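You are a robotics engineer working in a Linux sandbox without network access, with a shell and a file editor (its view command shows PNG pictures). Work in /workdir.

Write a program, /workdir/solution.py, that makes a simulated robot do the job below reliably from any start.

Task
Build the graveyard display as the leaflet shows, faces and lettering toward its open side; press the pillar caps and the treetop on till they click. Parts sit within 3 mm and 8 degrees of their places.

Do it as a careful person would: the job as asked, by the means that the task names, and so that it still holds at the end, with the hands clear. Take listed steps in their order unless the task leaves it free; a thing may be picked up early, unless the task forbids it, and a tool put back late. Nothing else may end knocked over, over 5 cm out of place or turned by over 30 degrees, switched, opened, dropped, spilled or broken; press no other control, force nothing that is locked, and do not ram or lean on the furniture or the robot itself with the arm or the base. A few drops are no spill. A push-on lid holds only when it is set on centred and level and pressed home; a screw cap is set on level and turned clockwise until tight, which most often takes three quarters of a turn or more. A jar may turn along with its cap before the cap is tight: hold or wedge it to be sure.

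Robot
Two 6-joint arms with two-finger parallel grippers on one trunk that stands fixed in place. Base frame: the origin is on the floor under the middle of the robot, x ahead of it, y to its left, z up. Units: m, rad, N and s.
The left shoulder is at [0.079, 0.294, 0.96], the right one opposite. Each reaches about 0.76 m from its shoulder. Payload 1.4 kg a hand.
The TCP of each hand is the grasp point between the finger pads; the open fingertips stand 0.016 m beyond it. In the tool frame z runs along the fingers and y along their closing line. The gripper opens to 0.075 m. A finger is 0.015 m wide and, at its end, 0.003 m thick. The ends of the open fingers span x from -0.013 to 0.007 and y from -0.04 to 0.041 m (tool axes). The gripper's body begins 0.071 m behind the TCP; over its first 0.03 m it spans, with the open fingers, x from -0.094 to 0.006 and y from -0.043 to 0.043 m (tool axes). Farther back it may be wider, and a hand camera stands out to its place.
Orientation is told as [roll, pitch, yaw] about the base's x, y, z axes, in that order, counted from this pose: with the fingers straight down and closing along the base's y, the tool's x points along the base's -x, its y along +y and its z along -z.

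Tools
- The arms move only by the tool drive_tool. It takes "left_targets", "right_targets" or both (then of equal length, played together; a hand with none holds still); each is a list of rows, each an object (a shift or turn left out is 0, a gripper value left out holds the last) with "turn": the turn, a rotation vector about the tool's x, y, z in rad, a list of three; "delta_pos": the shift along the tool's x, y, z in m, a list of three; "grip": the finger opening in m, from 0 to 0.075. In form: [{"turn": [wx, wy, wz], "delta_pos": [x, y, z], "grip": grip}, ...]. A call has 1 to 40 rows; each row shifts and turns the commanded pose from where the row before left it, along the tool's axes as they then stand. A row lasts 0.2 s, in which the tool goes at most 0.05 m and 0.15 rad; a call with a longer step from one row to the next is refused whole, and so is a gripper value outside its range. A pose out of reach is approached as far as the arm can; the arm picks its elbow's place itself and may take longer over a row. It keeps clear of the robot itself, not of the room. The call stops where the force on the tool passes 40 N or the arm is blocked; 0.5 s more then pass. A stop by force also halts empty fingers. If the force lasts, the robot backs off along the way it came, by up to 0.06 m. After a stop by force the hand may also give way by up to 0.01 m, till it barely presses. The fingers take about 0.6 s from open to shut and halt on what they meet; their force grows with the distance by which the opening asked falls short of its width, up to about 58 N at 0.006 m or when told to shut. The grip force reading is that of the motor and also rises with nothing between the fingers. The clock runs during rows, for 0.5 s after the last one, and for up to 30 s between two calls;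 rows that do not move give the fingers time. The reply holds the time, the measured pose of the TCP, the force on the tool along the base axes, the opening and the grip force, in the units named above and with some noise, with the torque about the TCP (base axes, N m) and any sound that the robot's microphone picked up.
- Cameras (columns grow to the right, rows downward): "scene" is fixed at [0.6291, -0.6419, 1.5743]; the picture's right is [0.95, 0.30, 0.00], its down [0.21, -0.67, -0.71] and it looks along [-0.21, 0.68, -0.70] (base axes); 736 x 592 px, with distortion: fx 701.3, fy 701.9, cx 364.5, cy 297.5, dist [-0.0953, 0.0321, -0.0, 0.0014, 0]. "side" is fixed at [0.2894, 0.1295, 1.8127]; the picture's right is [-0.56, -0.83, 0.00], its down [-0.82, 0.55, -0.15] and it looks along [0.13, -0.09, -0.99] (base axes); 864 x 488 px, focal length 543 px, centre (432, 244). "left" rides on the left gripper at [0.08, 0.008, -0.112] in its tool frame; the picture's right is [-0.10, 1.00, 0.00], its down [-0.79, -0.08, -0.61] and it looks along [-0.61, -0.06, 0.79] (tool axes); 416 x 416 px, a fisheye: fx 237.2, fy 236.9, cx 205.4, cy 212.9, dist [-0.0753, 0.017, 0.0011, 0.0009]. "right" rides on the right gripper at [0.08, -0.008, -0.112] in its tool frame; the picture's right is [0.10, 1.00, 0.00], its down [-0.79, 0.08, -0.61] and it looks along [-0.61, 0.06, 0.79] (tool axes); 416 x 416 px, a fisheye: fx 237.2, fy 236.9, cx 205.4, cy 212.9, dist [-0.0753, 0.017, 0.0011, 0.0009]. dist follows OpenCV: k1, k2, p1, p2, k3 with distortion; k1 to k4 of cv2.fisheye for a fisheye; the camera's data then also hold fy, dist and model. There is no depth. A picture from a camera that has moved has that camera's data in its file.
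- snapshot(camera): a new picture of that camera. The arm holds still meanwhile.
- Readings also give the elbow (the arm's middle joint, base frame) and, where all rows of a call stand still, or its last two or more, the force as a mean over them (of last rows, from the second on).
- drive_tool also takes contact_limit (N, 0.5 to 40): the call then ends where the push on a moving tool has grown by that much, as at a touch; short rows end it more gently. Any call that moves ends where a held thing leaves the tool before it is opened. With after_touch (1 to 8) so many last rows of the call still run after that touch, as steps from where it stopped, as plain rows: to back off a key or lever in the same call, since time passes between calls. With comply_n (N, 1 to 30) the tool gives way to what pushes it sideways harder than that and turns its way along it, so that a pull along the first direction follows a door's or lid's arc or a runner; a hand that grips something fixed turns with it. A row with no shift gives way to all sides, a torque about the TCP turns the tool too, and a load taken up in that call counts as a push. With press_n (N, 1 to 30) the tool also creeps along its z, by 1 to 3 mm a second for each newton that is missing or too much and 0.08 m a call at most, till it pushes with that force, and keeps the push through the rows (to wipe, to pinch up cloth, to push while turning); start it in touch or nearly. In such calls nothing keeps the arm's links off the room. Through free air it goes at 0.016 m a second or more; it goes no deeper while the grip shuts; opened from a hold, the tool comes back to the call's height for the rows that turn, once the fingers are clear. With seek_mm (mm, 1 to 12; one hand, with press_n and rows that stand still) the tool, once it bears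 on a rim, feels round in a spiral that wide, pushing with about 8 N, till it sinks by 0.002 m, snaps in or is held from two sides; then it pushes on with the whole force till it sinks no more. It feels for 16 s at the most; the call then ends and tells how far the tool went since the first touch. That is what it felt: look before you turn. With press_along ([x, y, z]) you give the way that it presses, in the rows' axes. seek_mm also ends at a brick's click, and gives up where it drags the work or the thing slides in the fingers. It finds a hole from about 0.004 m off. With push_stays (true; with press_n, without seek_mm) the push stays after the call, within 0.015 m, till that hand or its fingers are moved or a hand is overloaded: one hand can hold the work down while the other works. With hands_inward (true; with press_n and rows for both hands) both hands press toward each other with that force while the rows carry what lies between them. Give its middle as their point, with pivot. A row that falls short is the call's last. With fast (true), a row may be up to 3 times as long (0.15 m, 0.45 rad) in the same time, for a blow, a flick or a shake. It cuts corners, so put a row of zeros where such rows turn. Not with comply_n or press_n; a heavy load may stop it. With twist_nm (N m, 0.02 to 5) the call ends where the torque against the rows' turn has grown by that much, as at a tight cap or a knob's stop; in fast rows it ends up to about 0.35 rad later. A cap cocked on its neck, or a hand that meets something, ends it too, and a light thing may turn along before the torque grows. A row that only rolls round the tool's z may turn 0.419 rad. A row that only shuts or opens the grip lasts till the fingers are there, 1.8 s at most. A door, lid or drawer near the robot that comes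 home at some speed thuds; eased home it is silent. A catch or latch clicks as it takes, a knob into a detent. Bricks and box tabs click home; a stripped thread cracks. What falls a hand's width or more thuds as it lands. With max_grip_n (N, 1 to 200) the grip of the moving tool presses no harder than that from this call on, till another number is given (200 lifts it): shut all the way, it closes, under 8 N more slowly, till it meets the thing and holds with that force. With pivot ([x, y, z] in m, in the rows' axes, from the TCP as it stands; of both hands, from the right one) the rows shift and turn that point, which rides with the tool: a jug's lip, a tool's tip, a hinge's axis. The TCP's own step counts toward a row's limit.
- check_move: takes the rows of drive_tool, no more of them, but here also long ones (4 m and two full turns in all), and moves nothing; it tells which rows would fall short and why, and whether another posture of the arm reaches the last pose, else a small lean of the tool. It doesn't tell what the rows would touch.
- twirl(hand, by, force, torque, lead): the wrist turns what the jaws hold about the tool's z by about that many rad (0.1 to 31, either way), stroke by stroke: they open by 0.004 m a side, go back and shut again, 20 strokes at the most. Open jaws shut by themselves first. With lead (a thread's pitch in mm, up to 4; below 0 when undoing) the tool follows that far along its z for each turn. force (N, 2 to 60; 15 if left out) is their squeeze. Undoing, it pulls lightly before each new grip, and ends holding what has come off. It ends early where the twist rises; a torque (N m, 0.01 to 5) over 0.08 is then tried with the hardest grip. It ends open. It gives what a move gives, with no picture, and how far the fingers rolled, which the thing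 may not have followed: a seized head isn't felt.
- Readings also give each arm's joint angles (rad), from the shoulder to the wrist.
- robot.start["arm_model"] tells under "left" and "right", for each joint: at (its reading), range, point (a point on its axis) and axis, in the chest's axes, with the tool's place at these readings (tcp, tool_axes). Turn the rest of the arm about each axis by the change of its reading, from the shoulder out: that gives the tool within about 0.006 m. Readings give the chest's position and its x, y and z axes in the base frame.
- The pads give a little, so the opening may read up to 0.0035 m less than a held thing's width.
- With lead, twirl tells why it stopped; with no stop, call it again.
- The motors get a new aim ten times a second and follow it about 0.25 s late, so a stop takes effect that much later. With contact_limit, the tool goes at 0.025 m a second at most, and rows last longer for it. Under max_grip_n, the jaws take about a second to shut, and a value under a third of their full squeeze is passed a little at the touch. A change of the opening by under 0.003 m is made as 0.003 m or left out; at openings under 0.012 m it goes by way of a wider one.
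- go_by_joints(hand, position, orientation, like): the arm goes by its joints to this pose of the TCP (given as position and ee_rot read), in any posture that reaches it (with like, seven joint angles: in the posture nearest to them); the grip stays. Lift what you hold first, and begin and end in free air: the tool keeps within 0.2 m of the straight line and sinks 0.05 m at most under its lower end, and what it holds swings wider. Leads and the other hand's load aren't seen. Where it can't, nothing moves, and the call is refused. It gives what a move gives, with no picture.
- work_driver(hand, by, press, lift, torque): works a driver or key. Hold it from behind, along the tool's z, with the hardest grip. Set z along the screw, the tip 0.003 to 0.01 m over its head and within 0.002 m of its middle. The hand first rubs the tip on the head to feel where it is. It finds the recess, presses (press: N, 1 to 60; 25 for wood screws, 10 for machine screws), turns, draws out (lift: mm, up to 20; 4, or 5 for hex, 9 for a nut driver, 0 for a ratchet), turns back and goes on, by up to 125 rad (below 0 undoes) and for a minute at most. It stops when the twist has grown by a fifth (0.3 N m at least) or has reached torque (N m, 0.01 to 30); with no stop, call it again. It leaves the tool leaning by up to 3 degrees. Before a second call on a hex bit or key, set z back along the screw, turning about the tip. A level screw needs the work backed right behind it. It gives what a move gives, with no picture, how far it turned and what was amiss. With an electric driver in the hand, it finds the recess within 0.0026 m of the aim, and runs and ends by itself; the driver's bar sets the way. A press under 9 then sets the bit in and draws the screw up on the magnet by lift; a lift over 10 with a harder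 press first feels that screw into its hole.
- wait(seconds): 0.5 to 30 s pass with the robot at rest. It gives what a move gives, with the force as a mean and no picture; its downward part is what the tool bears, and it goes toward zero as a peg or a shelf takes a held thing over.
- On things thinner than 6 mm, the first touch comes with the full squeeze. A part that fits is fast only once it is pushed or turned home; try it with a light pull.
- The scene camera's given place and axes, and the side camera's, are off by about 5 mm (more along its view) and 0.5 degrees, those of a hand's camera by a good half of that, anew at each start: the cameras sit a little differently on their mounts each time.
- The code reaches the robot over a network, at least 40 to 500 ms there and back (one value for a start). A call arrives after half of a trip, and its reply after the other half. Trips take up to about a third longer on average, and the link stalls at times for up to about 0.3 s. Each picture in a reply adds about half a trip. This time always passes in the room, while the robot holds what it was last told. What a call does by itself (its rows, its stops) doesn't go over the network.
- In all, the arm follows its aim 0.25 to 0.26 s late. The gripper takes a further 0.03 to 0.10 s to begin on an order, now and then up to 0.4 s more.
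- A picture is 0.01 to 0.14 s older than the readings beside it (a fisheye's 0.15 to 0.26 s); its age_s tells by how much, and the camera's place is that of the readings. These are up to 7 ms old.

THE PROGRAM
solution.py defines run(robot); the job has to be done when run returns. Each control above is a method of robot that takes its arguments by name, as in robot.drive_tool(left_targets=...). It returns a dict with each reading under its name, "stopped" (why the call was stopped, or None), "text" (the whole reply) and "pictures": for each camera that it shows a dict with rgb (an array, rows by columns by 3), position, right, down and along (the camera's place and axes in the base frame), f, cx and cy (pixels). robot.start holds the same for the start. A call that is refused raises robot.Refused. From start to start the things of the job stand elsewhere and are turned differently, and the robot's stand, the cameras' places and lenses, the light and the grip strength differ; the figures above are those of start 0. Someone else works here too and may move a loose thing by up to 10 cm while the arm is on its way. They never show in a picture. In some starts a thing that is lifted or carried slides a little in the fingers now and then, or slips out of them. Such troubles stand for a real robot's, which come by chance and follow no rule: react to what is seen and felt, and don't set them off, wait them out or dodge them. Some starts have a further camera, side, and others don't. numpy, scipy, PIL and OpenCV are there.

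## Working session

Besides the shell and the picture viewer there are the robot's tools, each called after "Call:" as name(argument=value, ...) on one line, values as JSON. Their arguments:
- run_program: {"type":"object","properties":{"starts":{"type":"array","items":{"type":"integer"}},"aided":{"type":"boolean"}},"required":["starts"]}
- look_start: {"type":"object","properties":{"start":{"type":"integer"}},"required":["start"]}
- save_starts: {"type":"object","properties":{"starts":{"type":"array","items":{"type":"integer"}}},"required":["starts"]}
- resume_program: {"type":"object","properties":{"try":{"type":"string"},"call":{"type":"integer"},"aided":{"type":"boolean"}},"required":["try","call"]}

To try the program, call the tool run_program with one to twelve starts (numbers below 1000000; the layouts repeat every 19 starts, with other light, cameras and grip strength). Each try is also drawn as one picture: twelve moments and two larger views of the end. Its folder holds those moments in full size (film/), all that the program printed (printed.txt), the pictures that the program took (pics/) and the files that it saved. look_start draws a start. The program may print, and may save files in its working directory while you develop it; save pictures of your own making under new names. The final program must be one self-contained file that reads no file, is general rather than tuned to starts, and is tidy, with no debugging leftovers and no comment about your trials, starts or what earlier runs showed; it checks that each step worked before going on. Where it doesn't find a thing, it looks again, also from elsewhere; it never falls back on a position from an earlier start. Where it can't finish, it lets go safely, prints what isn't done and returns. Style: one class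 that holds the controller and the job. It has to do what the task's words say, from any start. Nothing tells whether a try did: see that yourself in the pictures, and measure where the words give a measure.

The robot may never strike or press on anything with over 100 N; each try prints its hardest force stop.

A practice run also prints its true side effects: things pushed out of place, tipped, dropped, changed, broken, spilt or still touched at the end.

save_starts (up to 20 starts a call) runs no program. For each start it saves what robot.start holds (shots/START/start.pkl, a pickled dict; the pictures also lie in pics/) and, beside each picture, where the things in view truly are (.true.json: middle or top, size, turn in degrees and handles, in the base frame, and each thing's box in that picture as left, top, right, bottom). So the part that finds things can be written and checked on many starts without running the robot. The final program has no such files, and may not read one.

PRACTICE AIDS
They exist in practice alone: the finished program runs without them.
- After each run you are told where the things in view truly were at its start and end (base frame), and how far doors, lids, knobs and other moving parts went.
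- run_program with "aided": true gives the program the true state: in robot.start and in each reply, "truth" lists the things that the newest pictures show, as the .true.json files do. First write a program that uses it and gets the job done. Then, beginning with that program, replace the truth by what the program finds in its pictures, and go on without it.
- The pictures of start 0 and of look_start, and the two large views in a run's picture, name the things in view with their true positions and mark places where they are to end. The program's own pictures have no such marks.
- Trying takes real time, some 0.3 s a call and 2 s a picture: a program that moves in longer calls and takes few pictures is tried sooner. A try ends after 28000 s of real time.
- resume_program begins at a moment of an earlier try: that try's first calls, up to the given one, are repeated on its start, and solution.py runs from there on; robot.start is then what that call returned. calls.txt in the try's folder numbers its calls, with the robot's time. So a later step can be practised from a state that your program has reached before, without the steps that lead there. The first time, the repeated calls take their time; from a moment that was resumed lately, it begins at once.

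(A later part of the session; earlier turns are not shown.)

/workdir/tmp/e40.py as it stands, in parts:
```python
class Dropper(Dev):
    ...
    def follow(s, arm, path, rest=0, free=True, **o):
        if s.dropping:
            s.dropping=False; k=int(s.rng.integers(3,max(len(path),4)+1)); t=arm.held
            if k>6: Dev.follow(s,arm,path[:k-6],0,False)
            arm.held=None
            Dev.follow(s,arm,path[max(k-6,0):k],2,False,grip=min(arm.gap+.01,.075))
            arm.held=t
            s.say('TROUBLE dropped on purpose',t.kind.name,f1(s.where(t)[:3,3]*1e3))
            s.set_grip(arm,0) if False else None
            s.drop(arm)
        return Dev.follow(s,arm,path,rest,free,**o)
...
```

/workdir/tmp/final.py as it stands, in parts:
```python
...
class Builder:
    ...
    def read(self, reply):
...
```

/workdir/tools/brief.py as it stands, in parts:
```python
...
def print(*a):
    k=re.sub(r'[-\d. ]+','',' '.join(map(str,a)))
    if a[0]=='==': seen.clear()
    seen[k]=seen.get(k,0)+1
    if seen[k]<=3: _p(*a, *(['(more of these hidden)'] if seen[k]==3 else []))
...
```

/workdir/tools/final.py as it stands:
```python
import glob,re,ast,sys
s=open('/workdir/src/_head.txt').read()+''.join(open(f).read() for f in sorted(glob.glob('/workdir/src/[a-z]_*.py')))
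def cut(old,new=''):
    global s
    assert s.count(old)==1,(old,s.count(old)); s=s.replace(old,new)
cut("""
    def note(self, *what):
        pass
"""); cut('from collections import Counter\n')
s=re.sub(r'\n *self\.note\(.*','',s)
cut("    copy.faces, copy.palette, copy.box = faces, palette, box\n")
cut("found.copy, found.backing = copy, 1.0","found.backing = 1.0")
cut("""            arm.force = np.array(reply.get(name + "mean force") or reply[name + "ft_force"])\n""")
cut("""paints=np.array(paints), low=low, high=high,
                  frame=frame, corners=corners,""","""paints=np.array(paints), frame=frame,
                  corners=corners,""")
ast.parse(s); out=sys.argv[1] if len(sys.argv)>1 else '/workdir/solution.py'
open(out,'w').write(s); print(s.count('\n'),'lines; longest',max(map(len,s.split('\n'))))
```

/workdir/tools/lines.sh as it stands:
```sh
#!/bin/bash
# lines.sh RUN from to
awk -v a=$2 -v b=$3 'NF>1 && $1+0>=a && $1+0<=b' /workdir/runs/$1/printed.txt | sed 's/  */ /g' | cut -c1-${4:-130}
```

Call:
run_program(starts=[13,14,15,16,17,18,19,20,21,28,29,40], aided=true)

```text
start 13: the program ran to its end; ended at 2805 s after 1043 calls; force stops 0; side effects: none; picture: runs/073_start13/film.png
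truly, at the start (base frame, m): display plinth middle [0.376, 0.064, 0.753], turned -86.0 degrees; stone pillar middle [0.293, 0.188, 0.772], turned -106.0 degrees; stone pillar middle [0.313, 0.292, 0.772], turned 161.0 degrees; stone pillar middle [0.544, 0.345, 0.772], turned -51.0 degrees; stone pillar middle [0.59, 0.304, 0.772], turned 29.0 degrees; fence panel middle [0.485, 0.255, 0.766], turned -90.0 degrees; fence panel middle [0.447, 0.255, 0.766], turned -90.0 degrees; fence panel middle [0.409, 0.255, 0.766], turned -90.0 degrees; headstone middle [0.375, -0.125, 0.767], turned 29.0 degrees; stone cross middle [0.45, -0.141, 0.773], turned -90.0 degrees; tree trunk middle [0.45, -0.195, 0.78], turned -90.0 degrees; moss mound middle [0.235, 0.027, 0.753], turned -140.0 degrees; orange model pumpkin middle [0.294, -0.089, 0.755], turned -107.0 degrees; yellow model pumpkin middle [0.509, -0.147, 0.752], turned 106.0 degrees; model ghost middle [0.363, -0.236, 0.76], turned -176.0 degrees; tiny doll middle [0.354, -0.168, 0.762], turned -3.0 degrees
truly, at the end (base frame, m): display plinth middle [0.391, 0.072, 0.753], turned -94.0 degrees; stone pillar middle [0.454, -0.001, 0.776], turned -4.0 degrees; stone pillar middle [0.464, 0.135, 0.776], turned 86.0 degrees; stone pillar middle [0.328, 0.145, 0.776], turned 176.0 degrees; stone pillar middle [0.318, 0.009, 0.776], turned -4.0 degrees; fence panel middle [0.396, 0.14, 0.778], turned -4.0 degrees; fence panel middle [0.459, 0.067, 0.778], turned -94.0 degrees; fence panel middle [0.386, 0.004, 0.778], turned -4.0 degrees; headstone middle [0.429, 0.066, 0.771], turned -95.0 degrees; stone cross middle [0.426, 0.028, 0.773], turned -94.0 degrees; tree trunk middle [0.43, 0.106, 0.779], turned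 -46.0 degrees; moss mound middle [0.394, 0.069, 0.757], turned -94.0 degrees; orange model pumpkin middle [0.382, 0.032, 0.771], turned 90.0 degrees; yellow model pumpkin middle [0.352, 0.111, 0.768], turned 104.0 degrees; model ghost middle [0.392, 0.11, 0.776], turned -94.0 degrees; tiny doll middle [0.342, 0.069, 0.778], turned -94.0 degrees

start 14: the program ran to its end; ended at 2059 s after 883 calls; force stops 0; side effects: none; picture: runs/073_start14/film.png
truly, at the start (base frame, m): display plinth middle [0.628, 0.05, 0.753], turned -85.0 degrees; stone pillar middle [0.47, 0.09, 0.772], turned -4.0 degrees; stone pillar middle [0.518, 0.202, 0.772], turned 145.0 degrees; stone pillar middle [0.473, 0.355, 0.772], turned -124.0 degrees; stone pillar middle [0.475, -0.022, 0.772], turned -178.0 degrees; fence panel middle [0.685, 0.255, 0.766], turned -90.0 degrees; fence panel middle [0.647, 0.255, 0.766], turned -90.0 degrees; fence panel middle [0.609, 0.255, 0.766], turned -90.0 degrees; headstone middle [0.491, -0.072, 0.767], turned -62.0 degrees; stone cross middle [0.65, -0.141, 0.773], turned -90.0 degrees; tree trunk middle [0.65, -0.195, 0.78], turned -90.0 degrees; moss mound middle [0.44, -0.18, 0.753], turned -103.0 degrees; orange model pumpkin middle [0.589, -0.103, 0.755], turned 155.0 degrees; yellow model pumpkin middle [0.431, -0.014, 0.752], turned -44.0 degrees; model ghost middle [0.506, 0.252, 0.76], turned 99.0 degrees; tiny doll middle [0.445, -0.126, 0.762], turned -110.0 degrees
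truly, at the end (base frame, m): display plinth middle [0.483, 0.084, 0.753], turned -87.0 degrees; stone pillar middle [0.547, 0.156, 0.776], turned 3.0 degrees; stone pillar middle [0.411, 0.148, 0.776], turned 93.0 degrees; stone pillar middle [0.556, 0.021, 0.776], turned -87.0 degrees; stone pillar middle [0.42, 0.013, 0.776], turned 3.0 degrees; fence panel middle [0.479, 0.152, 0.778], turned 3.0 degrees; fence panel middle [0.488, 0.017, 0.778], turned 3.0 degrees; fence panel middle [0.551, 0.088, 0.778], turned -86.0 degrees; headstone middle [0.522, 0.082, 0.771], turned -87.0 degrees; stone cross middle [0.524, 0.045, 0.773], turned -86.0 degrees; tree trunk middle [0.517, 0.123, 0.779], turned -56.0 degrees; moss mound middle [0.487, 0.08, 0.757], turned -86.0 degrees; orange model pumpkin middle [0.48, 0.043, 0.771], turned -163.0 degrees; yellow model pumpkin middle [0.44, 0.118, 0.768], turned 134.0 degrees; model ghost middle [0.479, 0.122, 0.776], turned -88.0 degrees; tiny doll middle [0.435, 0.076, 0.778], turned -85.0 degrees

start 15: the program ran to its end; ended at 2383 s after 917 calls; force stops 0; side effects: none; picture: runs/073_start15/film.png
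truly, at the start (base frame, m): display plinth middle [0.605, -0.022, 0.753], turned 82.0 degrees; stone pillar middle [0.531, 0.159, 0.772], turned 28.0 degrees; stone pillar middle [0.485, 0.028, 0.772], turned -173.0 degrees; stone pillar middle [0.484, 0.118, 0.772], turned -16.0 degrees; stone pillar middle [0.458, 0.188, 0.772], turned -152.0 degrees; fence panel middle [0.685, 0.155, 0.766], turned -90.0 degrees; fence panel middle [0.647, 0.155, 0.766], turned -90.0 degrees; fence panel middle [0.609, 0.155, 0.766], turned -90.0 degrees; headstone middle [0.443, -0.177, 0.767], turned 121.0 degrees; stone cross middle [0.65, -0.241, 0.773], turned -90.0 degrees; tree trunk middle [0.65, -0.295, 0.78], turned -90.0 degrees; moss mound middle [0.554, -0.244, 0.753], turned 33.0 degrees; orange model pumpkin middle [0.461, -0.039, 0.755], turned -43.0 degrees; yellow model pumpkin middle [0.694, -0.209, 0.752], turned 82.0 degrees; model ghost middle [0.448, -0.104, 0.76], turned -173.0 degrees; tiny doll middle [0.46, -0.274, 0.762], turned -44.0 degrees
truly, at the end (base frame, m): display plinth middle [0.494, -0.003, 0.753], turned 82.0 degrees; stone pillar middle [0.571, 0.056, 0.776], turned -8.0 degrees; stone pillar middle [0.552, -0.079, 0.776], turned 172.0 degrees; stone pillar middle [0.436, 0.074, 0.776], turned -8.0 degrees; stone pillar middle [0.417, -0.061, 0.776], turned 172.0 degrees; fence panel middle [0.504, 0.065, 0.778], turned -8.0 degrees; fence panel middle [0.484, -0.07, 0.778], turned -8.0 degrees; fence panel middle [0.427, 0.007, 0.778], turned -98.0 degrees; headstone middle [0.458, 0.007, 0.771], turned 82.0 degrees; stone cross middle [0.463, 0.044, 0.773], turned -98.0 degrees; tree trunk middle [0.454, -0.033, 0.779],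 turned -28.0 degrees; moss mound middle [0.491, 0.001, 0.757], turned 82.0 degrees; orange model pumpkin middle [0.506, 0.038, 0.771], turned -68.0 degrees; yellow model pumpkin middle [0.531, -0.044, 0.768], turned 82.0 degrees; model ghost middle [0.491, -0.04, 0.776], turned 82.0 degrees; tiny doll middle [0.544, -0.003, 0.778], turned 82.0 degrees

start 16: the program ran to its end; ended at 4136 s after 1478 calls; force stops 0; side effects: none; picture: runs/073_start16/film.png
truly, at the start (base frame, m): display plinth middle [0.546, 0.081, 0.753], turned -92.0 degrees; stone pillar middle [0.662, 0.352, 0.772], turned 143.0 degrees; stone pillar middle [0.357, 0.262, 0.772], turned -5.0 degrees; stone pillar middle [0.418, 0.228, 0.772], turned 111.0 degrees; stone pillar middle [0.448, 0.307, 0.772], turned 26.0 degrees; fence panel middle [0.585, 0.255, 0.766], turned -90.0 degrees; fence panel middle [0.547, 0.255, 0.766], turned -90.0 degrees; fence panel middle [0.509, 0.255, 0.766], turned -90.0 degrees; headstone middle [0.481, -0.067, 0.767], turned 153.0 degrees; stone cross middle [0.55, -0.141, 0.773], turned -90.0 degrees; tree trunk middle [0.55, -0.195, 0.78], turned -90.0 degrees; moss mound middle [0.363, 0.001, 0.753], turned 126.0 degrees; orange model pumpkin middle [0.439, -0.196, 0.755], turned -5.0 degrees; yellow model pumpkin middle [0.613, -0.16, 0.752], turned 120.0 degrees; model ghost middle [0.471, -0.113, 0.76], turned -153.0 degrees; tiny doll middle [0.368, -0.14, 0.762], turned -112.0 degrees
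truly, at the end (base frame, m): display plinth middle [0.409, 0.101, 0.753], turned -91.0 degrees; stone pillar middle [0.34, 0.034, 0.776], turned 89.0 degrees; stone pillar middle [0.479, 0.168, 0.776], turned -1.0 degrees; stone pillar middle [0.476, 0.032, 0.776], turned 89.0 degrees; stone pillar middle [0.342, 0.17, 0.776], turned -1.0 degrees; fence panel middle [0.409, 0.033, 0.778], turned -1.0 degrees; fence panel middle [0.411, 0.169, 0.778], turned -1.0 degrees; fence panel middle [0.477, 0.099, 0.778], turned -91.0 degrees; headstone middle [0.448, 0.097, 0.771], turned -91.0 degrees; stone cross middle [0.447, 0.059, 0.773], turned -91.0 degrees; tree trunk middle [0.447, 0.137, 0.779], turned 163.0 degrees; moss mound middle [0.413, 0.097, 0.757], turned 90.0 degrees; orange model pumpkin middle [0.402, 0.06, 0.771], turned 55.0 degrees; yellow model pumpkin middle [0.368, 0.138, 0.768], turned -158.0 degrees; model ghost middle [0.408, 0.139, 0.776], turned -90.0 degrees; tiny doll middle [0.36, 0.096, 0.778], turned -91.0 degrees

start 17: the program ran to its end; ended at 2592 s after 1076 calls; force stops 0; side effects: yard cap on the floor; picture: runs/073_start17/film.png
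truly, at the start (base frame, m): display plinth middle [0.567, 0.113, 0.753], turned -90.0 degrees; stone pillar middle [0.413, 0.227, 0.772], turned -149.0 degrees; stone pillar middle [0.507, 0.285, 0.772], turned -49.0 degrees; stone pillar middle [0.499, -0.02, 0.772], turned 74.0 degrees; stone pillar middle [0.503, 0.348, 0.772], turned -59.0 degrees; fence panel middle [0.635, 0.305, 0.766], turned -90.0 degrees; fence panel middle [0.597, 0.305, 0.766], turned -90.0 degrees; fence panel middle [0.559, 0.305, 0.766], turned -90.0 degrees; headstone middle [0.485, 0.231, 0.767], turned -91.0 degrees; stone cross middle [0.6, -0.091, 0.773], turned -90.0 degrees; tree trunk middle [0.6, -0.145, 0.78], turned -90.0 degrees; moss mound middle [0.447, 0.149, 0.753], turned -76.0 degrees; orange model pumpkin middle [0.386, -0.088, 0.755], turned 97.0 degrees; yellow model pumpkin middle [0.378, -0.159, 0.752], turned -115.0 degrees; model ghost middle [0.64, -0.183, 0.76], turned -165.0 degrees; tiny doll middle [0.645, -0.011, 0.762], turned -144.0 degrees
truly, at the end (base frame, m): display plinth middle [0.458, 0.123, 0.753], turned -89.0 degrees; stone pillar middle [0.526, 0.192, 0.776], turned -179.0 degrees; stone pillar middle [0.39, 0.191, 0.776], turned -90.0 degrees; stone pillar middle [0.391, 0.055, 0.776], turned 91.0 degrees; stone pillar middle [0.527, 0.056, 0.776], turned -89.0 degrees; fence panel middle [0.459, 0.191, 0.778], turned 0.0 degrees; fence panel middle [0.527, 0.124, 0.778], turned -90.0 degrees; fence panel middle [0.458, 0.055, 0.778], turned 0.0 degrees; headstone middle [0.497, 0.12, 0.771], turned -90.0 degrees; stone cross middle [0.497, 0.082, 0.773], turned 91.0 degrees; tree trunk middle [0.494, 0.16, 0.779], turned -60.0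 degrees; moss mound middle [0.462, 0.119, 0.757], turned -90.0 degrees; orange model pumpkin middle [0.453, 0.082, 0.771], turned -87.0 degrees; yellow model pumpkin middle [0.416, 0.159, 0.768], turned 18.0 degrees; model ghost middle [0.457, 0.161, 0.776], turned -90.0 degrees; tiny doll middle [0.41, 0.117, 0.778], turned -91.0 degrees

start 18: the program ran to its end; ended at 2807 s after 1112 calls; force stops 0; side effects: none; picture: runs/073_start18/film.png
truly, at the start (base frame, m): display plinth middle [0.532, 0.053, 0.753], turned -88.0 degrees; stone pillar middle [0.433, 0.291, 0.772], turned -168.0 degrees; stone pillar middle [0.696, 0.331, 0.772], turned -170.0 degrees; stone pillar middle [0.329, 0.241, 0.772], turned 118.0 degrees; stone pillar middle [0.42, 0.243, 0.772], turned 129.0 degrees; fence panel middle [0.585, 0.255, 0.766], turned -90.0 degrees; fence panel middle [0.547, 0.255, 0.766], turned -90.0 degrees; fence panel middle [0.509, 0.255, 0.766], turned -90.0 degrees; headstone middle [0.39, -0.119, 0.767], turned 172.0 degrees; stone cross middle [0.55, -0.141, 0.773], turned -90.0 degrees; tree trunk middle [0.55, -0.195, 0.78], turned -90.0 degrees; moss mound middle [0.377, -0.012, 0.753], turned -31.0 degrees; orange model pumpkin middle [0.436, -0.174, 0.755], turned 153.0 degrees; yellow model pumpkin middle [0.334, -0.124, 0.752], turned 95.0 degrees; model ghost middle [0.449, 0.19, 0.76], turned -137.0 degrees; tiny doll middle [0.594, -0.071, 0.762], turned -107.0 degrees
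truly, at the end (base frame, m): display plinth middle [0.441, 0.05, 0.753], turned -86.0 degrees; stone pillar middle [0.514, -0.014, 0.776], turned -176.0 degrees; stone pillar middle [0.368, 0.112, 0.776], turned 94.0 degrees; stone pillar middle [0.379, -0.023, 0.776], turned 4.0 degrees; stone pillar middle [0.504, 0.122, 0.776], turned -176.0 degrees; fence panel middle [0.447, -0.019, 0.778], turned 4.0 degrees; fence panel middle [0.436, 0.117, 0.778], turned 4.0 degrees; fence panel middle [0.509, 0.054, 0.778], turned -86.0 degrees; headstone middle [0.479, 0.048, 0.771], turned -86.0 degrees; stone cross middle [0.482, 0.011, 0.773], turned -86.0 degrees; tree trunk middle [0.475, 0.088, 0.779], turned 116.0 degrees; moss mound middle [0.445, 0.046, 0.757], turned 94.0 degrees; orange model pumpkin middle [0.439, 0.009, 0.771], turned 12.0 degrees; yellow model pumpkin middle [0.397, 0.083, 0.768], turned -57.0 degrees; model ghost middle [0.436, 0.088, 0.776], turned -83.0 degrees; tiny doll middle [0.394, 0.039, 0.778], turned -85.0 degrees

start 19: the program ran to its end; ended at 3426 s after 1364 calls; force stops 0; side effects: yard cap on the floor; picture: runs/073_start19/film.png
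truly, at the start (base frame, m): display plinth middle [0.567, 0.063, 0.753], turned -90.0 degrees; stone pillar middle [0.355, 0.227, 0.772], turned 8.0 degrees; stone pillar middle [0.445, 0.305, 0.772], turned 159.0 degrees; stone pillar middle [0.509, 0.186, 0.772], turned 110.0 degrees; stone pillar middle [0.401, 0.273, 0.772], turned 6.0 degrees; fence panel middle [0.635, 0.255, 0.766], turned -90.0 degrees; fence panel middle [0.597, 0.255, 0.766], turned -90.0 degrees; fence panel middle [0.559, 0.255, 0.766], turned -90.0 degrees; headstone middle [0.524, -0.148, 0.767], turned -7.0 degrees; stone cross middle [0.6, -0.141, 0.773], turned -90.0 degrees; tree trunk middle [0.6, -0.195, 0.78], turned -90.0 degrees; moss mound middle [0.517, -0.09, 0.753], turned -38.0 degrees; orange model pumpkin middle [0.456, -0.201, 0.755], turned -29.0 degrees; yellow model pumpkin middle [0.404, 0.213, 0.752], turned -120.0 degrees; model ghost middle [0.388, -0.084, 0.76], turned -57.0 degrees; tiny doll middle [0.715, -0.146, 0.762], turned -45.0 degrees
truly, at the end (base frame, m): display plinth middle [0.44, 0.032, 0.753], turned -87.0 degrees; stone pillar middle [0.368, 0.096, 0.776], turned 3.0 degrees; stone pillar middle [0.511, -0.032, 0.776], turned -177.0 degrees; stone pillar middle [0.375, -0.04, 0.776], turned 3.0 degrees; stone pillar middle [0.504, 0.103, 0.776], turned 3.0 degrees; fence panel middle [0.436, 0.099, 0.778], turned 3.0 degrees; fence panel middle [0.508, 0.036, 0.778], turned -87.0 degrees; fence panel middle [0.443, -0.036, 0.778], turned -177.0 degrees; headstone middle [0.478, 0.029, 0.771], turned -87.0 degrees; stone cross middle [0.48, -0.008, 0.773], turned -87.0 degrees; tree trunk middle [0.474, 0.069, 0.779], turned -43.0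 degrees; moss mound middle [0.444, 0.028, 0.757], turned 93.0 degrees; orange model pumpkin middle [0.436, -0.01, 0.771], turned 9.0 degrees; yellow model pumpkin middle [0.396, 0.066, 0.768], turned 179.0 degrees; model ghost middle [0.436, 0.069, 0.776], turned -87.0 degrees; tiny doll middle [0.392, 0.023, 0.778], turned -87.0 degrees

start 20: the program ran to its end; ended at 2390 s after 923 calls; force stops 0; side effects: none; picture: runs/073_start20/film.png
truly, at the start (base frame, m): display plinth middle [0.456, 0.021, 0.753], turned -91.0 degrees; stone pillar middle [0.563, 0.245, 0.772], turned 86.0 degrees; stone pillar middle [0.279, 0.262, 0.772], turned -115.0 degrees; stone pillar middle [0.284, 0.193, 0.772], turned 37.0 degrees; stone pillar middle [0.339, 0.22, 0.772], turned 169.0 degrees; fence panel middle [0.535, 0.205, 0.766], turned -90.0 degrees; fence panel middle [0.497, 0.205, 0.766], turned -90.0 degrees; fence panel middle [0.459, 0.205, 0.766], turned -90.0 degrees; headstone middle [0.567, -0.131, 0.767], turned 146.0 degrees; stone cross middle [0.5, -0.191, 0.773], turned -90.0 degrees; tree trunk middle [0.5, -0.245, 0.78], turned -90.0 degrees; moss mound middle [0.275, -0.075, 0.753], turned -167.0 degrees; orange model pumpkin middle [0.354, -0.195, 0.755], turned -104.0 degrees; yellow model pumpkin middle [0.636, -0.271, 0.752], turned 127.0 degrees; model ghost middle [0.391, -0.1, 0.76], turned 51.0 degrees; tiny doll middle [0.3, -0.212, 0.762], turned 9.0 degrees
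truly, at the end (base frame, m): display plinth middle [0.457, 0.02, 0.753], turned -91.0 degrees; stone pillar middle [0.387, -0.047, 0.776], turned 89.0 degrees; stone pillar middle [0.389, 0.089, 0.776], turned 89.0 degrees; stone pillar middle [0.524, -0.049, 0.776], turned -91.0 degrees; stone pillar middle [0.526, 0.087, 0.776], turned -91.0 degrees; fence panel middle [0.524, 0.019, 0.778], turned -91.0 degrees; fence panel middle [0.458, 0.087, 0.778], turned -1.0 degrees; fence panel middle [0.455, -0.048, 0.778], turned -1.0 degrees; headstone middle [0.495, 0.015, 0.771], turned -91.0 degrees; stone cross middle [0.494, -0.023, 0.773], turned -91.0 degrees; tree trunk middle [0.494, 0.055, 0.779], turned -65.0 degrees; moss mound middle [0.46, 0.016, 0.757], turned -91.0 degrees; orange model pumpkin middle [0.45, -0.022, 0.771], turned -114.0 degrees; yellow model pumpkin middle [0.415, 0.057, 0.768], turned -173.0 degrees; model ghost middle [0.456, 0.058, 0.776], turned -91.0 degrees; tiny doll middle [0.408, 0.014, 0.778], turned -91.0 degrees

start 21: the program ran to its end; ended at 2825 s after 1091 calls; force stops 1, the hardest at 40 N; side effects: none; picture: runs/073_start21/film.png
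truly, at the start (base frame, m): display plinth middle [0.498, 0.115, 0.753], turned -92.0 degrees; stone pillar middle [0.278, 0.394, 0.772], turned 77.0 degrees; stone pillar middle [0.293, 0.256, 0.772], turned 135.0 degrees; stone pillar middle [0.368, 0.201, 0.772], turned -70.0 degrees; stone pillar middle [0.356, 0.293, 0.772], turned 171.0 degrees; fence panel middle [0.535, 0.305, 0.766], turned -90.0 degrees; fence panel middle [0.497, 0.305, 0.766], turned -90.0 degrees; fence panel middle [0.459, 0.305, 0.766], turned -90.0 degrees; headstone middle [0.546, -0.015, 0.745], turned -30.0 degrees; stone cross middle [0.5, -0.091, 0.773], turned -90.0 degrees; tree trunk middle [0.5, -0.145, 0.78], turned -90.0 degrees; moss mound middle [0.307, 0.011, 0.753], turned -82.0 degrees; orange model pumpkin middle [0.304, 0.173, 0.755], turned -43.0 degrees; yellow model pumpkin middle [0.308, 0.062, 0.752], turned -43.0 degrees; model ghost middle [0.361, 0.032, 0.76], turned 139.0 degrees; tiny doll middle [0.287, -0.097, 0.762], turned 135.0 degrees
truly, at the end (base frame, m): display plinth middle [0.492, 0.117, 0.753], turned -93.0 degrees; stone pillar middle [0.428, 0.189, 0.776], turned -94.0 degrees; stone pillar middle [0.42, 0.053, 0.776], turned 87.0 degrees; stone pillar middle [0.564, 0.181, 0.776], turned -3.0 degrees; stone pillar middle [0.556, 0.045, 0.776], turned 87.0 degrees; fence panel middle [0.496, 0.185, 0.778], turned -4.0 degrees; fence panel middle [0.56, 0.113, 0.778], turned 87.0 degrees; fence panel middle [0.487, 0.049, 0.778], turned -3.0 degrees; headstone middle [0.53, 0.111, 0.771], turned -93.0 degrees; stone cross middle [0.527, 0.073, 0.773], turned -93.0 degrees; tree trunk middle [0.53, 0.151, 0.779], turned -60.0 degrees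; moss mound middle [0.496, 0.113, 0.757], turned -94.0 degrees; orange model pumpkin middle [0.484, 0.077, 0.771], turned -97.0 degrees; yellow model pumpkin middle [0.452, 0.155, 0.768], turned 104.0 degrees; model ghost middle [0.492, 0.156, 0.776], turned -88.0 degrees; tiny doll middle [0.443, 0.114, 0.778], turned -93.0 degrees

start 28: the program ran to its end; ended at 2431 s after 1020 calls; force stops 0; side effects: none; picture: runs/073_start28/film.png
truly, at the start (base frame, m): display plinth middle [0.615, 0.004, 0.753], turned -85.0 degrees; stone pillar middle [0.442, 0.208, 0.772], turned 154.0 degrees; stone pillar middle [0.534, 0.183, 0.772], turned 24.0 degrees; stone pillar middle [0.804, 0.235, 0.772], turned 28.0 degrees; stone pillar middle [0.491, 0.225, 0.772], turned -103.0 degrees; fence panel middle [0.685, 0.205, 0.766], turned -90.0 degrees; fence panel middle [0.647, 0.205, 0.766], turned -90.0 degrees; fence panel middle [0.609, 0.205, 0.766], turned -90.0 degrees; headstone middle [0.492, 0.065, 0.767], turned -175.0 degrees; stone cross middle [0.65, -0.191, 0.773], turned -90.0 degrees; tree trunk middle [0.65, -0.245, 0.78], turned -90.0 degrees; moss mound middle [0.531, -0.196, 0.753], turned -41.0 degrees; orange model pumpkin middle [0.438, -0.261, 0.755], turned -95.0 degrees; yellow model pumpkin middle [0.439, -0.032, 0.752], turned -13.0 degrees; model ghost middle [0.493, -0.012, 0.76], turned 170.0 degrees; tiny doll middle [0.569, -0.251, 0.762], turned -30.0 degrees
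truly, at the end (base frame, m): display plinth middle [0.486, 0.008, 0.753], turned -85.0 degrees; stone pillar middle [0.548, 0.082, 0.776], turned -175.0 degrees; stone pillar middle [0.412, 0.07, 0.776], turned 5.0 degrees; stone pillar middle [0.424, -0.065, 0.776], turned 5.0 degrees; stone pillar middle [0.56, -0.053, 0.776], turned -85.0 degrees; fence panel middle [0.479, 0.075, 0.778], turned 5.0 degrees; fence panel middle [0.493, -0.059, 0.778], turned 5.0 degrees; fence panel middle [0.554, 0.014, 0.778], turned -85.0 degrees; headstone middle [0.524, 0.008, 0.771], turned -84.0 degrees; stone cross middle [0.528, -0.03, 0.773], turned 95.0 degrees; tree trunk middle [0.519, 0.047, 0.779], turned -57.0 degrees; moss mound middle [0.49, 0.005, 0.757], turned -85.0 degrees; orange model pumpkin middle [0.483, -0.033, 0.771], turned -47.0 degrees; yellow model pumpkin middle [0.441, 0.04, 0.768], turned -126.0 degrees; model ghost middle [0.48, 0.046, 0.776], turned -87.0 degrees; tiny doll middle [0.438, -0.002, 0.778], turned -84.0 degrees

start 29: the program ran to its end; ended at 2151 s after 908 calls; force stops 0; side effects: none; picture: runs/073_start29/film.png
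truly, at the start (base frame, m): display plinth middle [0.645, 0.046, 0.753], turned -95.0 degrees; stone pillar middle [0.464, 0.19, 0.772], turned 2.0 degrees; stone pillar middle [0.523, 0.325, 0.772], turned 10.0 degrees; stone pillar middle [0.55, 0.267, 0.772], turned 120.0 degrees; stone pillar middle [0.525, 0.167, 0.772], turned -103.0 degrees; fence panel middle [0.685, 0.255, 0.766], turned -90.0 degrees; fence panel middle [0.647, 0.255, 0.766], turned -90.0 degrees; fence panel middle [0.609, 0.255, 0.766], turned -90.0 degrees; headstone middle [0.413, 0.189, 0.767], turned -87.0 degrees; stone cross middle [0.65, -0.141, 0.773], turned -90.0 degrees; tree trunk middle [0.65, -0.195, 0.78], turned -90.0 degrees; moss mound middle [0.472, 0.119, 0.753], turned 68.0 degrees; orange model pumpkin middle [0.528, -0.189, 0.755], turned -29.0 degrees; yellow model pumpkin middle [0.529, -0.086, 0.752], turned -163.0 degrees; model ghost middle [0.528, -0.136, 0.76], turned 107.0 degrees; tiny doll middle [0.71, -0.094, 0.762], turned -59.0 degrees
truly, at the end (base frame, m): display plinth middle [0.486, 0.047, 0.753], turned -94.0 degrees; stone pillar middle [0.413, -0.017, 0.776], turned 176.0 degrees; stone pillar middle [0.558, 0.11, 0.776], turned -4.0 degrees; stone pillar middle [0.422, 0.119, 0.776], turned 86.0 degrees; stone pillar middle [0.549, -0.025, 0.776], turned -94.0 degrees; fence panel middle [0.49, 0.114, 0.778], turned -3.0 degrees; fence panel middle [0.482, -0.021, 0.778], turned -4.0 degrees; fence panel middle [0.554, 0.042, 0.778], turned -94.0 degrees; headstone middle [0.523, 0.041, 0.771], turned -94.0 degrees; stone cross middle [0.521, 0.003, 0.773], turned -94.0 degrees; tree trunk middle [0.524, 0.081, 0.779], turned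 -62.0 degrees; moss mound middle [0.489, 0.042, 0.757], turned -94.0 degrees; orange model pumpkin middle [0.477, 0.006, 0.771], turned 116.0 degrees; yellow model pumpkin middle [0.446, 0.085, 0.768], turned -120.0 degrees; model ghost middle [0.486, 0.085, 0.776], turned -94.0 degrees; tiny doll middle [0.436, 0.044, 0.778], turned -93.0 degrees

start 40: the program ran to its end; ended at 2225 s after 927 calls; force stops 0; side effects: none; picture: runs/073_start40/film.png
truly, at the start (base frame, m): display plinth middle [0.498, 0.115, 0.753], turned -92.0 degrees; stone pillar middle [0.278, 0.394, 0.772], turned 77.0 degrees; stone pillar middle [0.293, 0.256, 0.772], turned 135.0 degrees; stone pillar middle [0.368, 0.201, 0.772], turned -70.0 degrees; stone pillar middle [0.356, 0.293, 0.772], turned 171.0 degrees; fence panel middle [0.535, 0.305, 0.766], turned -90.0 degrees; fence panel middle [0.497, 0.305, 0.766], turned -90.0 degrees; fence panel middle [0.459, 0.305, 0.766], turned -90.0 degrees; headstone middle [0.546, -0.015, 0.745], turned -30.0 degrees; stone cross middle [0.5, -0.091, 0.773], turned -90.0 degrees; tree trunk middle [0.5, -0.145, 0.78], turned -90.0 degrees; moss mound middle [0.307, 0.011, 0.753], turned -82.0 degrees; orange model pumpkin middle [0.304, 0.173, 0.755], turned -43.0 degrees; yellow model pumpkin middle [0.308, 0.062, 0.752], turned -43.0 degrees; model ghost middle [0.361, 0.032, 0.76], turned 139.0 degrees; tiny doll middle [0.287, -0.097, 0.762], turned 135.0 degrees
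truly, at the end (base frame, m): display plinth middle [0.455, 0.128, 0.753], turned -92.0 degrees; stone pillar middle [0.521, 0.058, 0.776], turned -2.0 degrees; stone pillar middle [0.384, 0.063, 0.776], turned 88.0 degrees; stone pillar middle [0.389, 0.198, 0.776], turned -92.0 degrees; stone pillar middle [0.525, 0.194, 0.776], turned 178.0 degrees; fence panel middle [0.453, 0.06, 0.778], turned -2.0 degrees; fence panel middle [0.457, 0.196, 0.778], turned -2.0 degrees; fence panel middle [0.523, 0.125, 0.778], turned -92.0 degrees; headstone middle [0.492, 0.123, 0.771], turned -92.0 degrees; stone cross middle [0.491, 0.085, 0.773], turned -92.0 degrees; tree trunk middle [0.492, 0.163, 0.779], turned -64.0 degrees; moss mound middle [0.458, 0.124, 0.757], turned 88.0 degrees; orange model pumpkin middle [0.448, 0.088, 0.771], turned -85.0 degrees; yellow model pumpkin middle [0.414, 0.166, 0.768], turned 177.0 degrees; model ghost middle [0.454, 0.166, 0.776], turned -95.0 degrees; tiny doll middle [0.407, 0.124, 0.778], turned -92.0 degrees
```

```bash
cd /workdir; for k in 13 14 15 16 17 18 19 20 21 28 29 40; do echo "== $k: $(grep -h 'display is built\|Not done\|KeyboardInt' runs/073_start$k/printed.txt | tail -1 | cut -c1-100)"; grep TROUBLE runs/073_start$k/printed.txt | grep -v "has slipped" | sed 's/dropped on purpose/DROP/; s/TROUBLE //; s/ \[.*//' | uniq -c -f1 | awk '{c=$1; $1=""; printf "%s%s;", $0, (c>1?" x"c:"")}' | cut -c1-700; echo; done
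```

```text
== 13: The graveyard display is built.
 45 DROP yellow pumpkin; 59 no way to move the yellow pumpkin; 78 the fingers do not get to the yellow pumpkin x2; 348 DROP ghost; 371 no way to move the ghost; 591 DROP fence; 719 DROP cap; 821 no way to move the cap; 835 the cap is out of reach x4;

== 14: The graveyard display is built.
 65 DROP pillar; 243 DROP headstone; 661 DROP cap;

== 15: The graveyard display is built.
 44 DROP orange pumpkin; 159 DROP mound; 261 DROP cross; 312 DROP headstone; 676 DROP cap; 860 DROP treetop;

== 16: The graveyard display is built.
 59 DROP cap; 111 DROP yellow pumpkin; 248 DROP headstone; 264 no way to move the headstone; 839 the fingers do not get to the headstone; 957 DROP trunk; 1007 no way to move the trunk;

== 17: Not done: front right cap, treetop.
 61 DROP cap; 98 DROP yellow pumpkin; 185 DROP orange pumpkin; 202 there is no room for the hand x2; 299 DROP cross; 423 DROP headstone; 513 there is no room for the hand; 714 DROP fence; 975 no way to move the cap x3; 1001 the cap is out of reach x2; 1075 no cap is to be found x17;

== 18: The graveyard display is built.
 44 DROP mound; 69 DROP cap; 174 DROP orange pumpkin; 365 DROP ghost; 445 DROP trunk; 459 no way to move the trunk x5; 610 there is no room for the hand; 697 DROP pillar; 996 no clear route;

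== 19: KeyboardInterrupt
 268 DROP ghost; 456 DROP fence; 633 there is no room for the hand x2; 701 DROP cap; 823 no way to move the cap; 872 the fingers did not get the cap x2; 995 no way to move the cap x2; 1040 there is no room for the hand; 1175 the fingers do not get to the cap; 1226 the cap is not where it was x2;

== 20: The graveyard display is built.
 47 DROP yellow pumpkin; 61 no clear route; 84 DROP orange pumpkin; 170 DROP cross; 207 the cross is not where it was; 222 the cross is out of reach x2; 244 there is no room for the hand; 266 no clear route; 320 the fingers do not get to the cross; 383 DROP headstone; 620 DROP fence; 746 DROP cap;

== 21: The graveyard display is built.
 75 DROP orange pumpkin; 170 DROP headstone; 287 DROP ghost; 509 DROP fence; 701 there is no room for the hand; 728 the fingers do not get to the fence; 740 there is no room for the hand x2; 869 DROP cap;

== 28: The graveyard display is built.
 73 DROP yellow pumpkin; 98 DROP cap; 120 DROP treetop; 249 DROP mound; 314 DROP cross; 425 DROP doll; 447 the fingers did not get the doll; 484 the doll is not where it was;

== 29: The graveyard display is built.
 97 DROP cap; 157 DROP orange pumpkin; 275 DROP headstone; 318 DROP doll; 459 DROP pillar; 746 the fingers do not get to the cap;

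== 40: The graveyard display is built.
 52 DROP yellow pumpkin; 116 DROP mound; 141 no way to move the mound; 231 the plinth cannot be brought within reach x8; 338 DROP headstone; 672 DROP cap; 774 the fingers did not get the cap; 849 DROP treetop;
```

```bash
cd /workdir; tools/lines.sh 073_start17 58 100 150 | grep  "TROUBLE\|FOUND\|SIZED \|PLAN\|heard\|GAP" | head; echo ...; tools/lines.sh 073_start17 930 1075 150 | grep  "TROUBLE\|FOUND\|SIZED \|PLAN\|heard\|GAP\|rake" | head -30; echo; tools/lines.sh 073_start19 700 1364 150 | grep  "TROUBLE\|FOUND\|SIZED \|PLAN\|heard\|GAP\|rake\|grip" | head -70
```

```text
61 ! None ['heard: thud, thud, thud']
61 TROUBLE dropped on purpose cap [364.9 262.4 817.1]
61 TROUBLE the cap has slipped out of the fingers
62 ! None ['heard: thud']
68 FOUND cap [687.7 311.0 740.0] up [0.0 0.0 1.0] yaw 39 [150.5 363.3 260.9] 
74 SIZED cap 3 views 35 was 0 107@30 c2983 | 1@-128 c3066 | 109@107 c3078 | 89@-107 c3081
89 PLAN t241 cpu32 yellow pumpkin [372.4 -153.1] left cost 2.8 to yellow pumpkin tilts 10 10 w23 z8 lean False
98 TROUBLE dropped on purpose yellow pumpkin [428.5 -0.8 795.0]
98 TROUBLE the yellow pumpkin has slipped out of the fingers
...
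932 ! None ['heard: snap']
936 PLAN t2191 cpu251 front left cap [675.3 346.6] left cost 6.6 to [410.9 283.9] tilts 40 40 w23 z7 lean False
949 PLAN t2216 cpu252 front left cap [408.3 284.1] left cost 1.1 to front left cap tilts 0 0 w23 z7 lean False
971 ! None ['heard: snap']
975 TROUBLE no way to move the cap
991 FOUND cap [812.7 304.7 737.9] up [-0.0 -0.7 0.7] yaw 55 [166.9 506.7 341.0] 
991 TROUBLE no way to move the cap
991 TROUBLE no way to move the cap
1001 FOUND cap [805.4 310.2 753.3] up [0.9 0.0 -0.4] yaw 168 [186.6 678.8 457.9] 
1001 TROUBLE the cap is out of reach
1001 TROUBLE the cap is out of reach
1075 TROUBLE no cap is to be found
1075 TROUBLE no cap is to be found
1075 TROUBLE no cap is to be found
1075 TROUBLE no cap is to be found
1075 TROUBLE no cap is to be found
1075 TROUBLE no cap is to be found
1075 TROUBLE no cap is to be found
1075 TROUBLE no cap is to be found
1075 TROUBLE no cap is to be found
1075 TROUBLE no cap is to be found
1075 TROUBLE no cap is to be found
1075 TROUBLE no cap is to be found
1075 TROUBLE no cap is to be found
1075 TROUBLE no cap is to be found
1075 TROUBLE no cap is to be found
1075 TROUBLE no cap is to be found
1075 TROUBLE no cap is to be found

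701 ! None ['heard: thud']
701 TROUBLE dropped on purpose cap [503.4 105.3 833.2]
701 TROUBLE the cap has slipped out of the fingers
702 ! None ['heard: thud']
732 FOUND cap [470.3 279.7 739.8] up [0.0 1.0 0.0] yaw -8 [207.4 828.5 587.5] 
740 SIZED cap 3 views 35 was 88 93@77 c4137? | 104@-25 c4286 | 81@135 c4331 | 0@-26 c4334
740 PLAN t1604 cpu170 back left cap [421.6 355.5] left cost 2.0 to back left cap tilts 0 0 w23 z7 lean False
748 grip 21.6 of 23.4, 58.5 N
765 ! None ['heard: snap']
769 PLAN t1654 cpu171 back right cap [477.3 -148.3] right cost 3.0 to back right cap tilts 0 0 w23 z7 lean False
778 grip 21.4 of 23.4, 58.1 N
794 ! None ['heard: snap']
798 PLAN t1706 cpu173 front left cap [607.6 361.3] left cost 3.4 to front left cap tilts 20 20 w23 z7 lean False
804 grip 21.3 of 23.4, 58.3 N
819 ! None ['heard: snap']
823 TROUBLE no way to move the cap
855 FOUND cap [461.2 263.1 733.0] up [0.4 -0.0 0.9] yaw -164 [371.2 1208.2 717.8] 
861 SIZED cap 2 views 35 was 25 1@89 c2466 | 98@89 c2551 | 126@104 c2592 | 108@-6 c2612
861 PLAN t1878 cpu191 front right cap [469.8 262.4] left cost 3.2 to front right cap tilts 10 10 w23 z7 lean False
870 grip 2.7 of 23.4, 57.8 N
872 TROUBLE the fingers did not get the cap
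878 GAP treetop [442.1 251.4 749.7] -1654/2205
881 SIZED cap 3 views 28 was 0 9@41 c4299? | 98@-137 c4398 | 84@-17 c4500 | 98@173 c4555
883 GAP cap [472.1 267.2 735.6] -439/593
888 FOUND treetop [452.4 232.0 748.3] up [-0.1 -1.0 0.1] yaw -63 [2695.6 3518.6 2971.5] 
895 SIZED treetop 3 views 6 was 84 84@24 c2265 | 73@28 c5824? | 95@-154 c6088? | 87@-161 c6430?
920 FOUND cap [483.0 241.1 740.0] up [0.0 0.0 1.0] yaw 13 [472.4 2000.5 1432.4] 
928 SIZED cap 3 views 35 was 0 14@-156 c3473? | 80@-148 c3507 | 109@26 c3613 | 106@155 c3707
928 PLAN t2083 cpu214 front right cap [489.7 241.2] left cost 10.6 to front right cap tilts 0 6 w23 z7 lean True
933 grip 3.6 of 23.4, 13.8 N
935 TROUBLE the fingers did not get the cap
939 GAP treetop [452.6 232.2 748.5] -570/888
947 FOUND treetop [475.3 266.5 748.3] up [-0.1 -1.0 0.1] yaw -97 [3193.2 4219.3 3556.0] 
953 SIZED treetop 3 views 6 was 84 83@-10 c2155 | 70@-13 c5687? | 93@179 c5753? | 89@172 c6105?
988 FOUND cap [499.1 261.4 731.0] up [0.3 0.2 0.9] yaw 105 [435.5 1287.0 806.7] 
995 SIZED cap 2 views 35 was 23 37@-54 c2574? | 80@173 c2965 | 117@163 c2996 | 86@-19 c3006
995 TROUBLE no way to move the cap
996 TROUBLE no way to move the cap
1030 FOUND cap [504.8 254.6 747.8] up [-0.4 0.7 -0.6] yaw 127 [440.5 1435.1 1049.8] 
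1037 SIZED cap 3 views 35 was 129 41@-109 c2481? | 68@77 c2750 | 122@72 c2823? | 113@165 c2839
1037 rake left 25.19 [8.1 -49.3 -0.0] [0.3 22.4 12.1]
1040 TROUBLE there is no room for the hand
1042 rake left 24.30 [-2.5 49.9 -0.0] [-0.1 -0.2 32.9]
1048 raked [-0.6 -0.8 0.2 -0.0 0.2 -0.1] [-3.1 -0.2 3.4]
1049 raked [0.0 46.1 2.9 -0.8 -0.5 -0.5] [0.4 -0.2 -0.7]
1054 GAP treetop [475.3 266.5 748.5] -919/977
1066 FOUND treetop [470.6 291.2 748.3] up [-0.1 -1.0 0.1] yaw -75 [3147.2 4251.8 3527.9] 
1073 SIZED treetop 3 views 7 was 84 84@12 c1864 | 81@14 c4666? | 89@-173 c5100? | 98@-168 c5291?
1133 FOUND cap [501.1 300.6 732.3] up [0.0 0.3 1.0] yaw -18 [440.5 1457.6 930.9] 
1140 SIZED cap 2 views 35 was 18 21@-108 c1687? | 111@-40 c1845 | 110@80 c1891 | 72@85 c1902
1140 rake left 24.78 [-16.6 -47.2 -0.0] [-0.0 21.2 14.0]
1146 raked [1.6 -0.0 3.7 0.0 -0.3 -0.0] [-0.7 -0.6 0.4]
1147 raked [-10.6 -45.3 5.1 -0.0 -1.5 0.4] [1.4 1.3 -1.1]
1164 FOUND cap [495.8 278.5 740.0] up [0.0 0.0 1.0] yaw 33 [726.3 2234.9 1404.0] 
1170 SIZED cap 3 views 35 was 0 3@95 c6167 | 98@89 c6204 | 104@161 c6251 | 84@-150 c6286
1170 PLAN t2819 cpu314 front right cap [502.6 277.5] left cost 3.3 to front right cap tilts 10 10 w23 z7 lean False
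1175 TROUBLE the fingers do not get to the cap
1181 GAP treetop [470.8 290.7 748.8] -489/733
1191 FOUND treetop [465.3 272.7 748.3] up [-0.1 -1.0 0.1] yaw -69 [2601.3 3672.1 2965.5] 
1197 SIZED treetop 3 views 6 was 84 82@20 c1908? | 71@25 c5369? | 107@-161 c5621? | 92@-164 c5968?
1218 FOUND cap [494.2 288.3 740.4] up [-0.1 0.4 0.9] yaw 10 [506.3 2457.1 1655.2] 
1224 SIZED cap 3 views 35 was 22 107@-69 c3397 | 110@-31 c3486 | 112@-156 c3601 | 1@144 c3608
1224 PLAN t2990 cpu346 front right cap [499.9 291.8] left cost 23.0 to [406.0 180.1] tilts 15 3 w23 z7 lean False
1226 TROUBLE the cap is not where it was
1287 FOUND cap [493.0 273.3 743.1] up [-0.8 0.1 -0.6] yaw 85 [267.9 807.6 584.5] 
1294 SIZED cap 2 views 35 was 129 48@-86 c2514? | 110@82 c2707? | 90@-149 c2765 | 101@1 c2776
1294 rake left 26.86 [-3.8 49.9 -0.0] [0.5 0.2 33.5]
1303 raked [-1.4 1.6 3.1 0.4 0.3 0.4] [-3.3 -0.8 3.8]
1304 raked [3.3 46.1 5.1 -0.5 -1.4 -0.2] [0.5 -0.1 -1.2]
1309 GAP treetop [466.7 271.7 748.0] -731/751
```

```bash
cd /workdir && python tools/final.py && cp solution.py tmp/final_074.py && wc solution.py && awk 'length>140' solution.py | wc -l && awk '{ if (length>m) m=length } END {print m}' solution.py && python - <<'E'
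import ast,re
src=open('/workdir/solution.py').read(); tree=ast.parse(src)
names=set()
for n in tree.body:
    if isinstance(n,(ast.FunctionDef,ast.ClassDef)): names.add(n.name)
    if isinstance(n,ast.ClassDef): names|={m.name for m in n.body if isinstance(m,ast.FunctionDef)}
    if isinstance(n,ast.Assign): names|={x.id for t in n.targets for x in ast.walk(t) if isinstance(x,ast.Name)}
    if isinstance(n,(ast.Import,ast.ImportFrom)): names|={a.asname or a.name for a in n.names}
print([n for n in names if len(re.findall(r'\b'+n+r'\b',src))<2])
print([n.name for n in tree.body if isinstance(n,ast.ClassDef)])
E
head -40 solution.py
```

```text
3156 lines; longest 144
  3156  21433 178776 solution.py
2
144
['run', '__init__']
['Builder']
"""Builds the graveyard display with a two-armed robot.

The hand cameras find the parts by comparing their pictures with drawn models. One filter estimates the parts' poses together
with the arms' flaws. Each step is planned from what is known then, and checked by sight or by its click before the next.
"""

from itertools import islice, product
from types import SimpleNamespace as Record

import cv2
import numpy as np
from scipy.linalg import block_diag
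from scipy.ndimage import maximum_filter
from scipy.sparse.csgraph import shortest_path
from scipy.spatial import ConvexHull
from scipy.spatial.transform import Rotation

cv2.setNumThreads(1)
MM = 0.001
DEG = np.pi / 180
UNITS = np.array([MM, MM, MM, DEG, DEG, DEG])
UP = np.array([0.0, 0.0, 1.0])


# ---------------------------------------------------------------- rigid motions

def turn(vector):
    return cv2.Rodrigues(np.asarray(vector, float))[0]


def turn_vector(matrix):
    return Rotation.from_matrix(matrix).as_rotvec()


def rot_x(a):
    c, s = np.cos(a), np.sin(a)
    return np.array([[1, 0, 0], [0, c, -s], [0, s, c]])


def rot_y(a):
```

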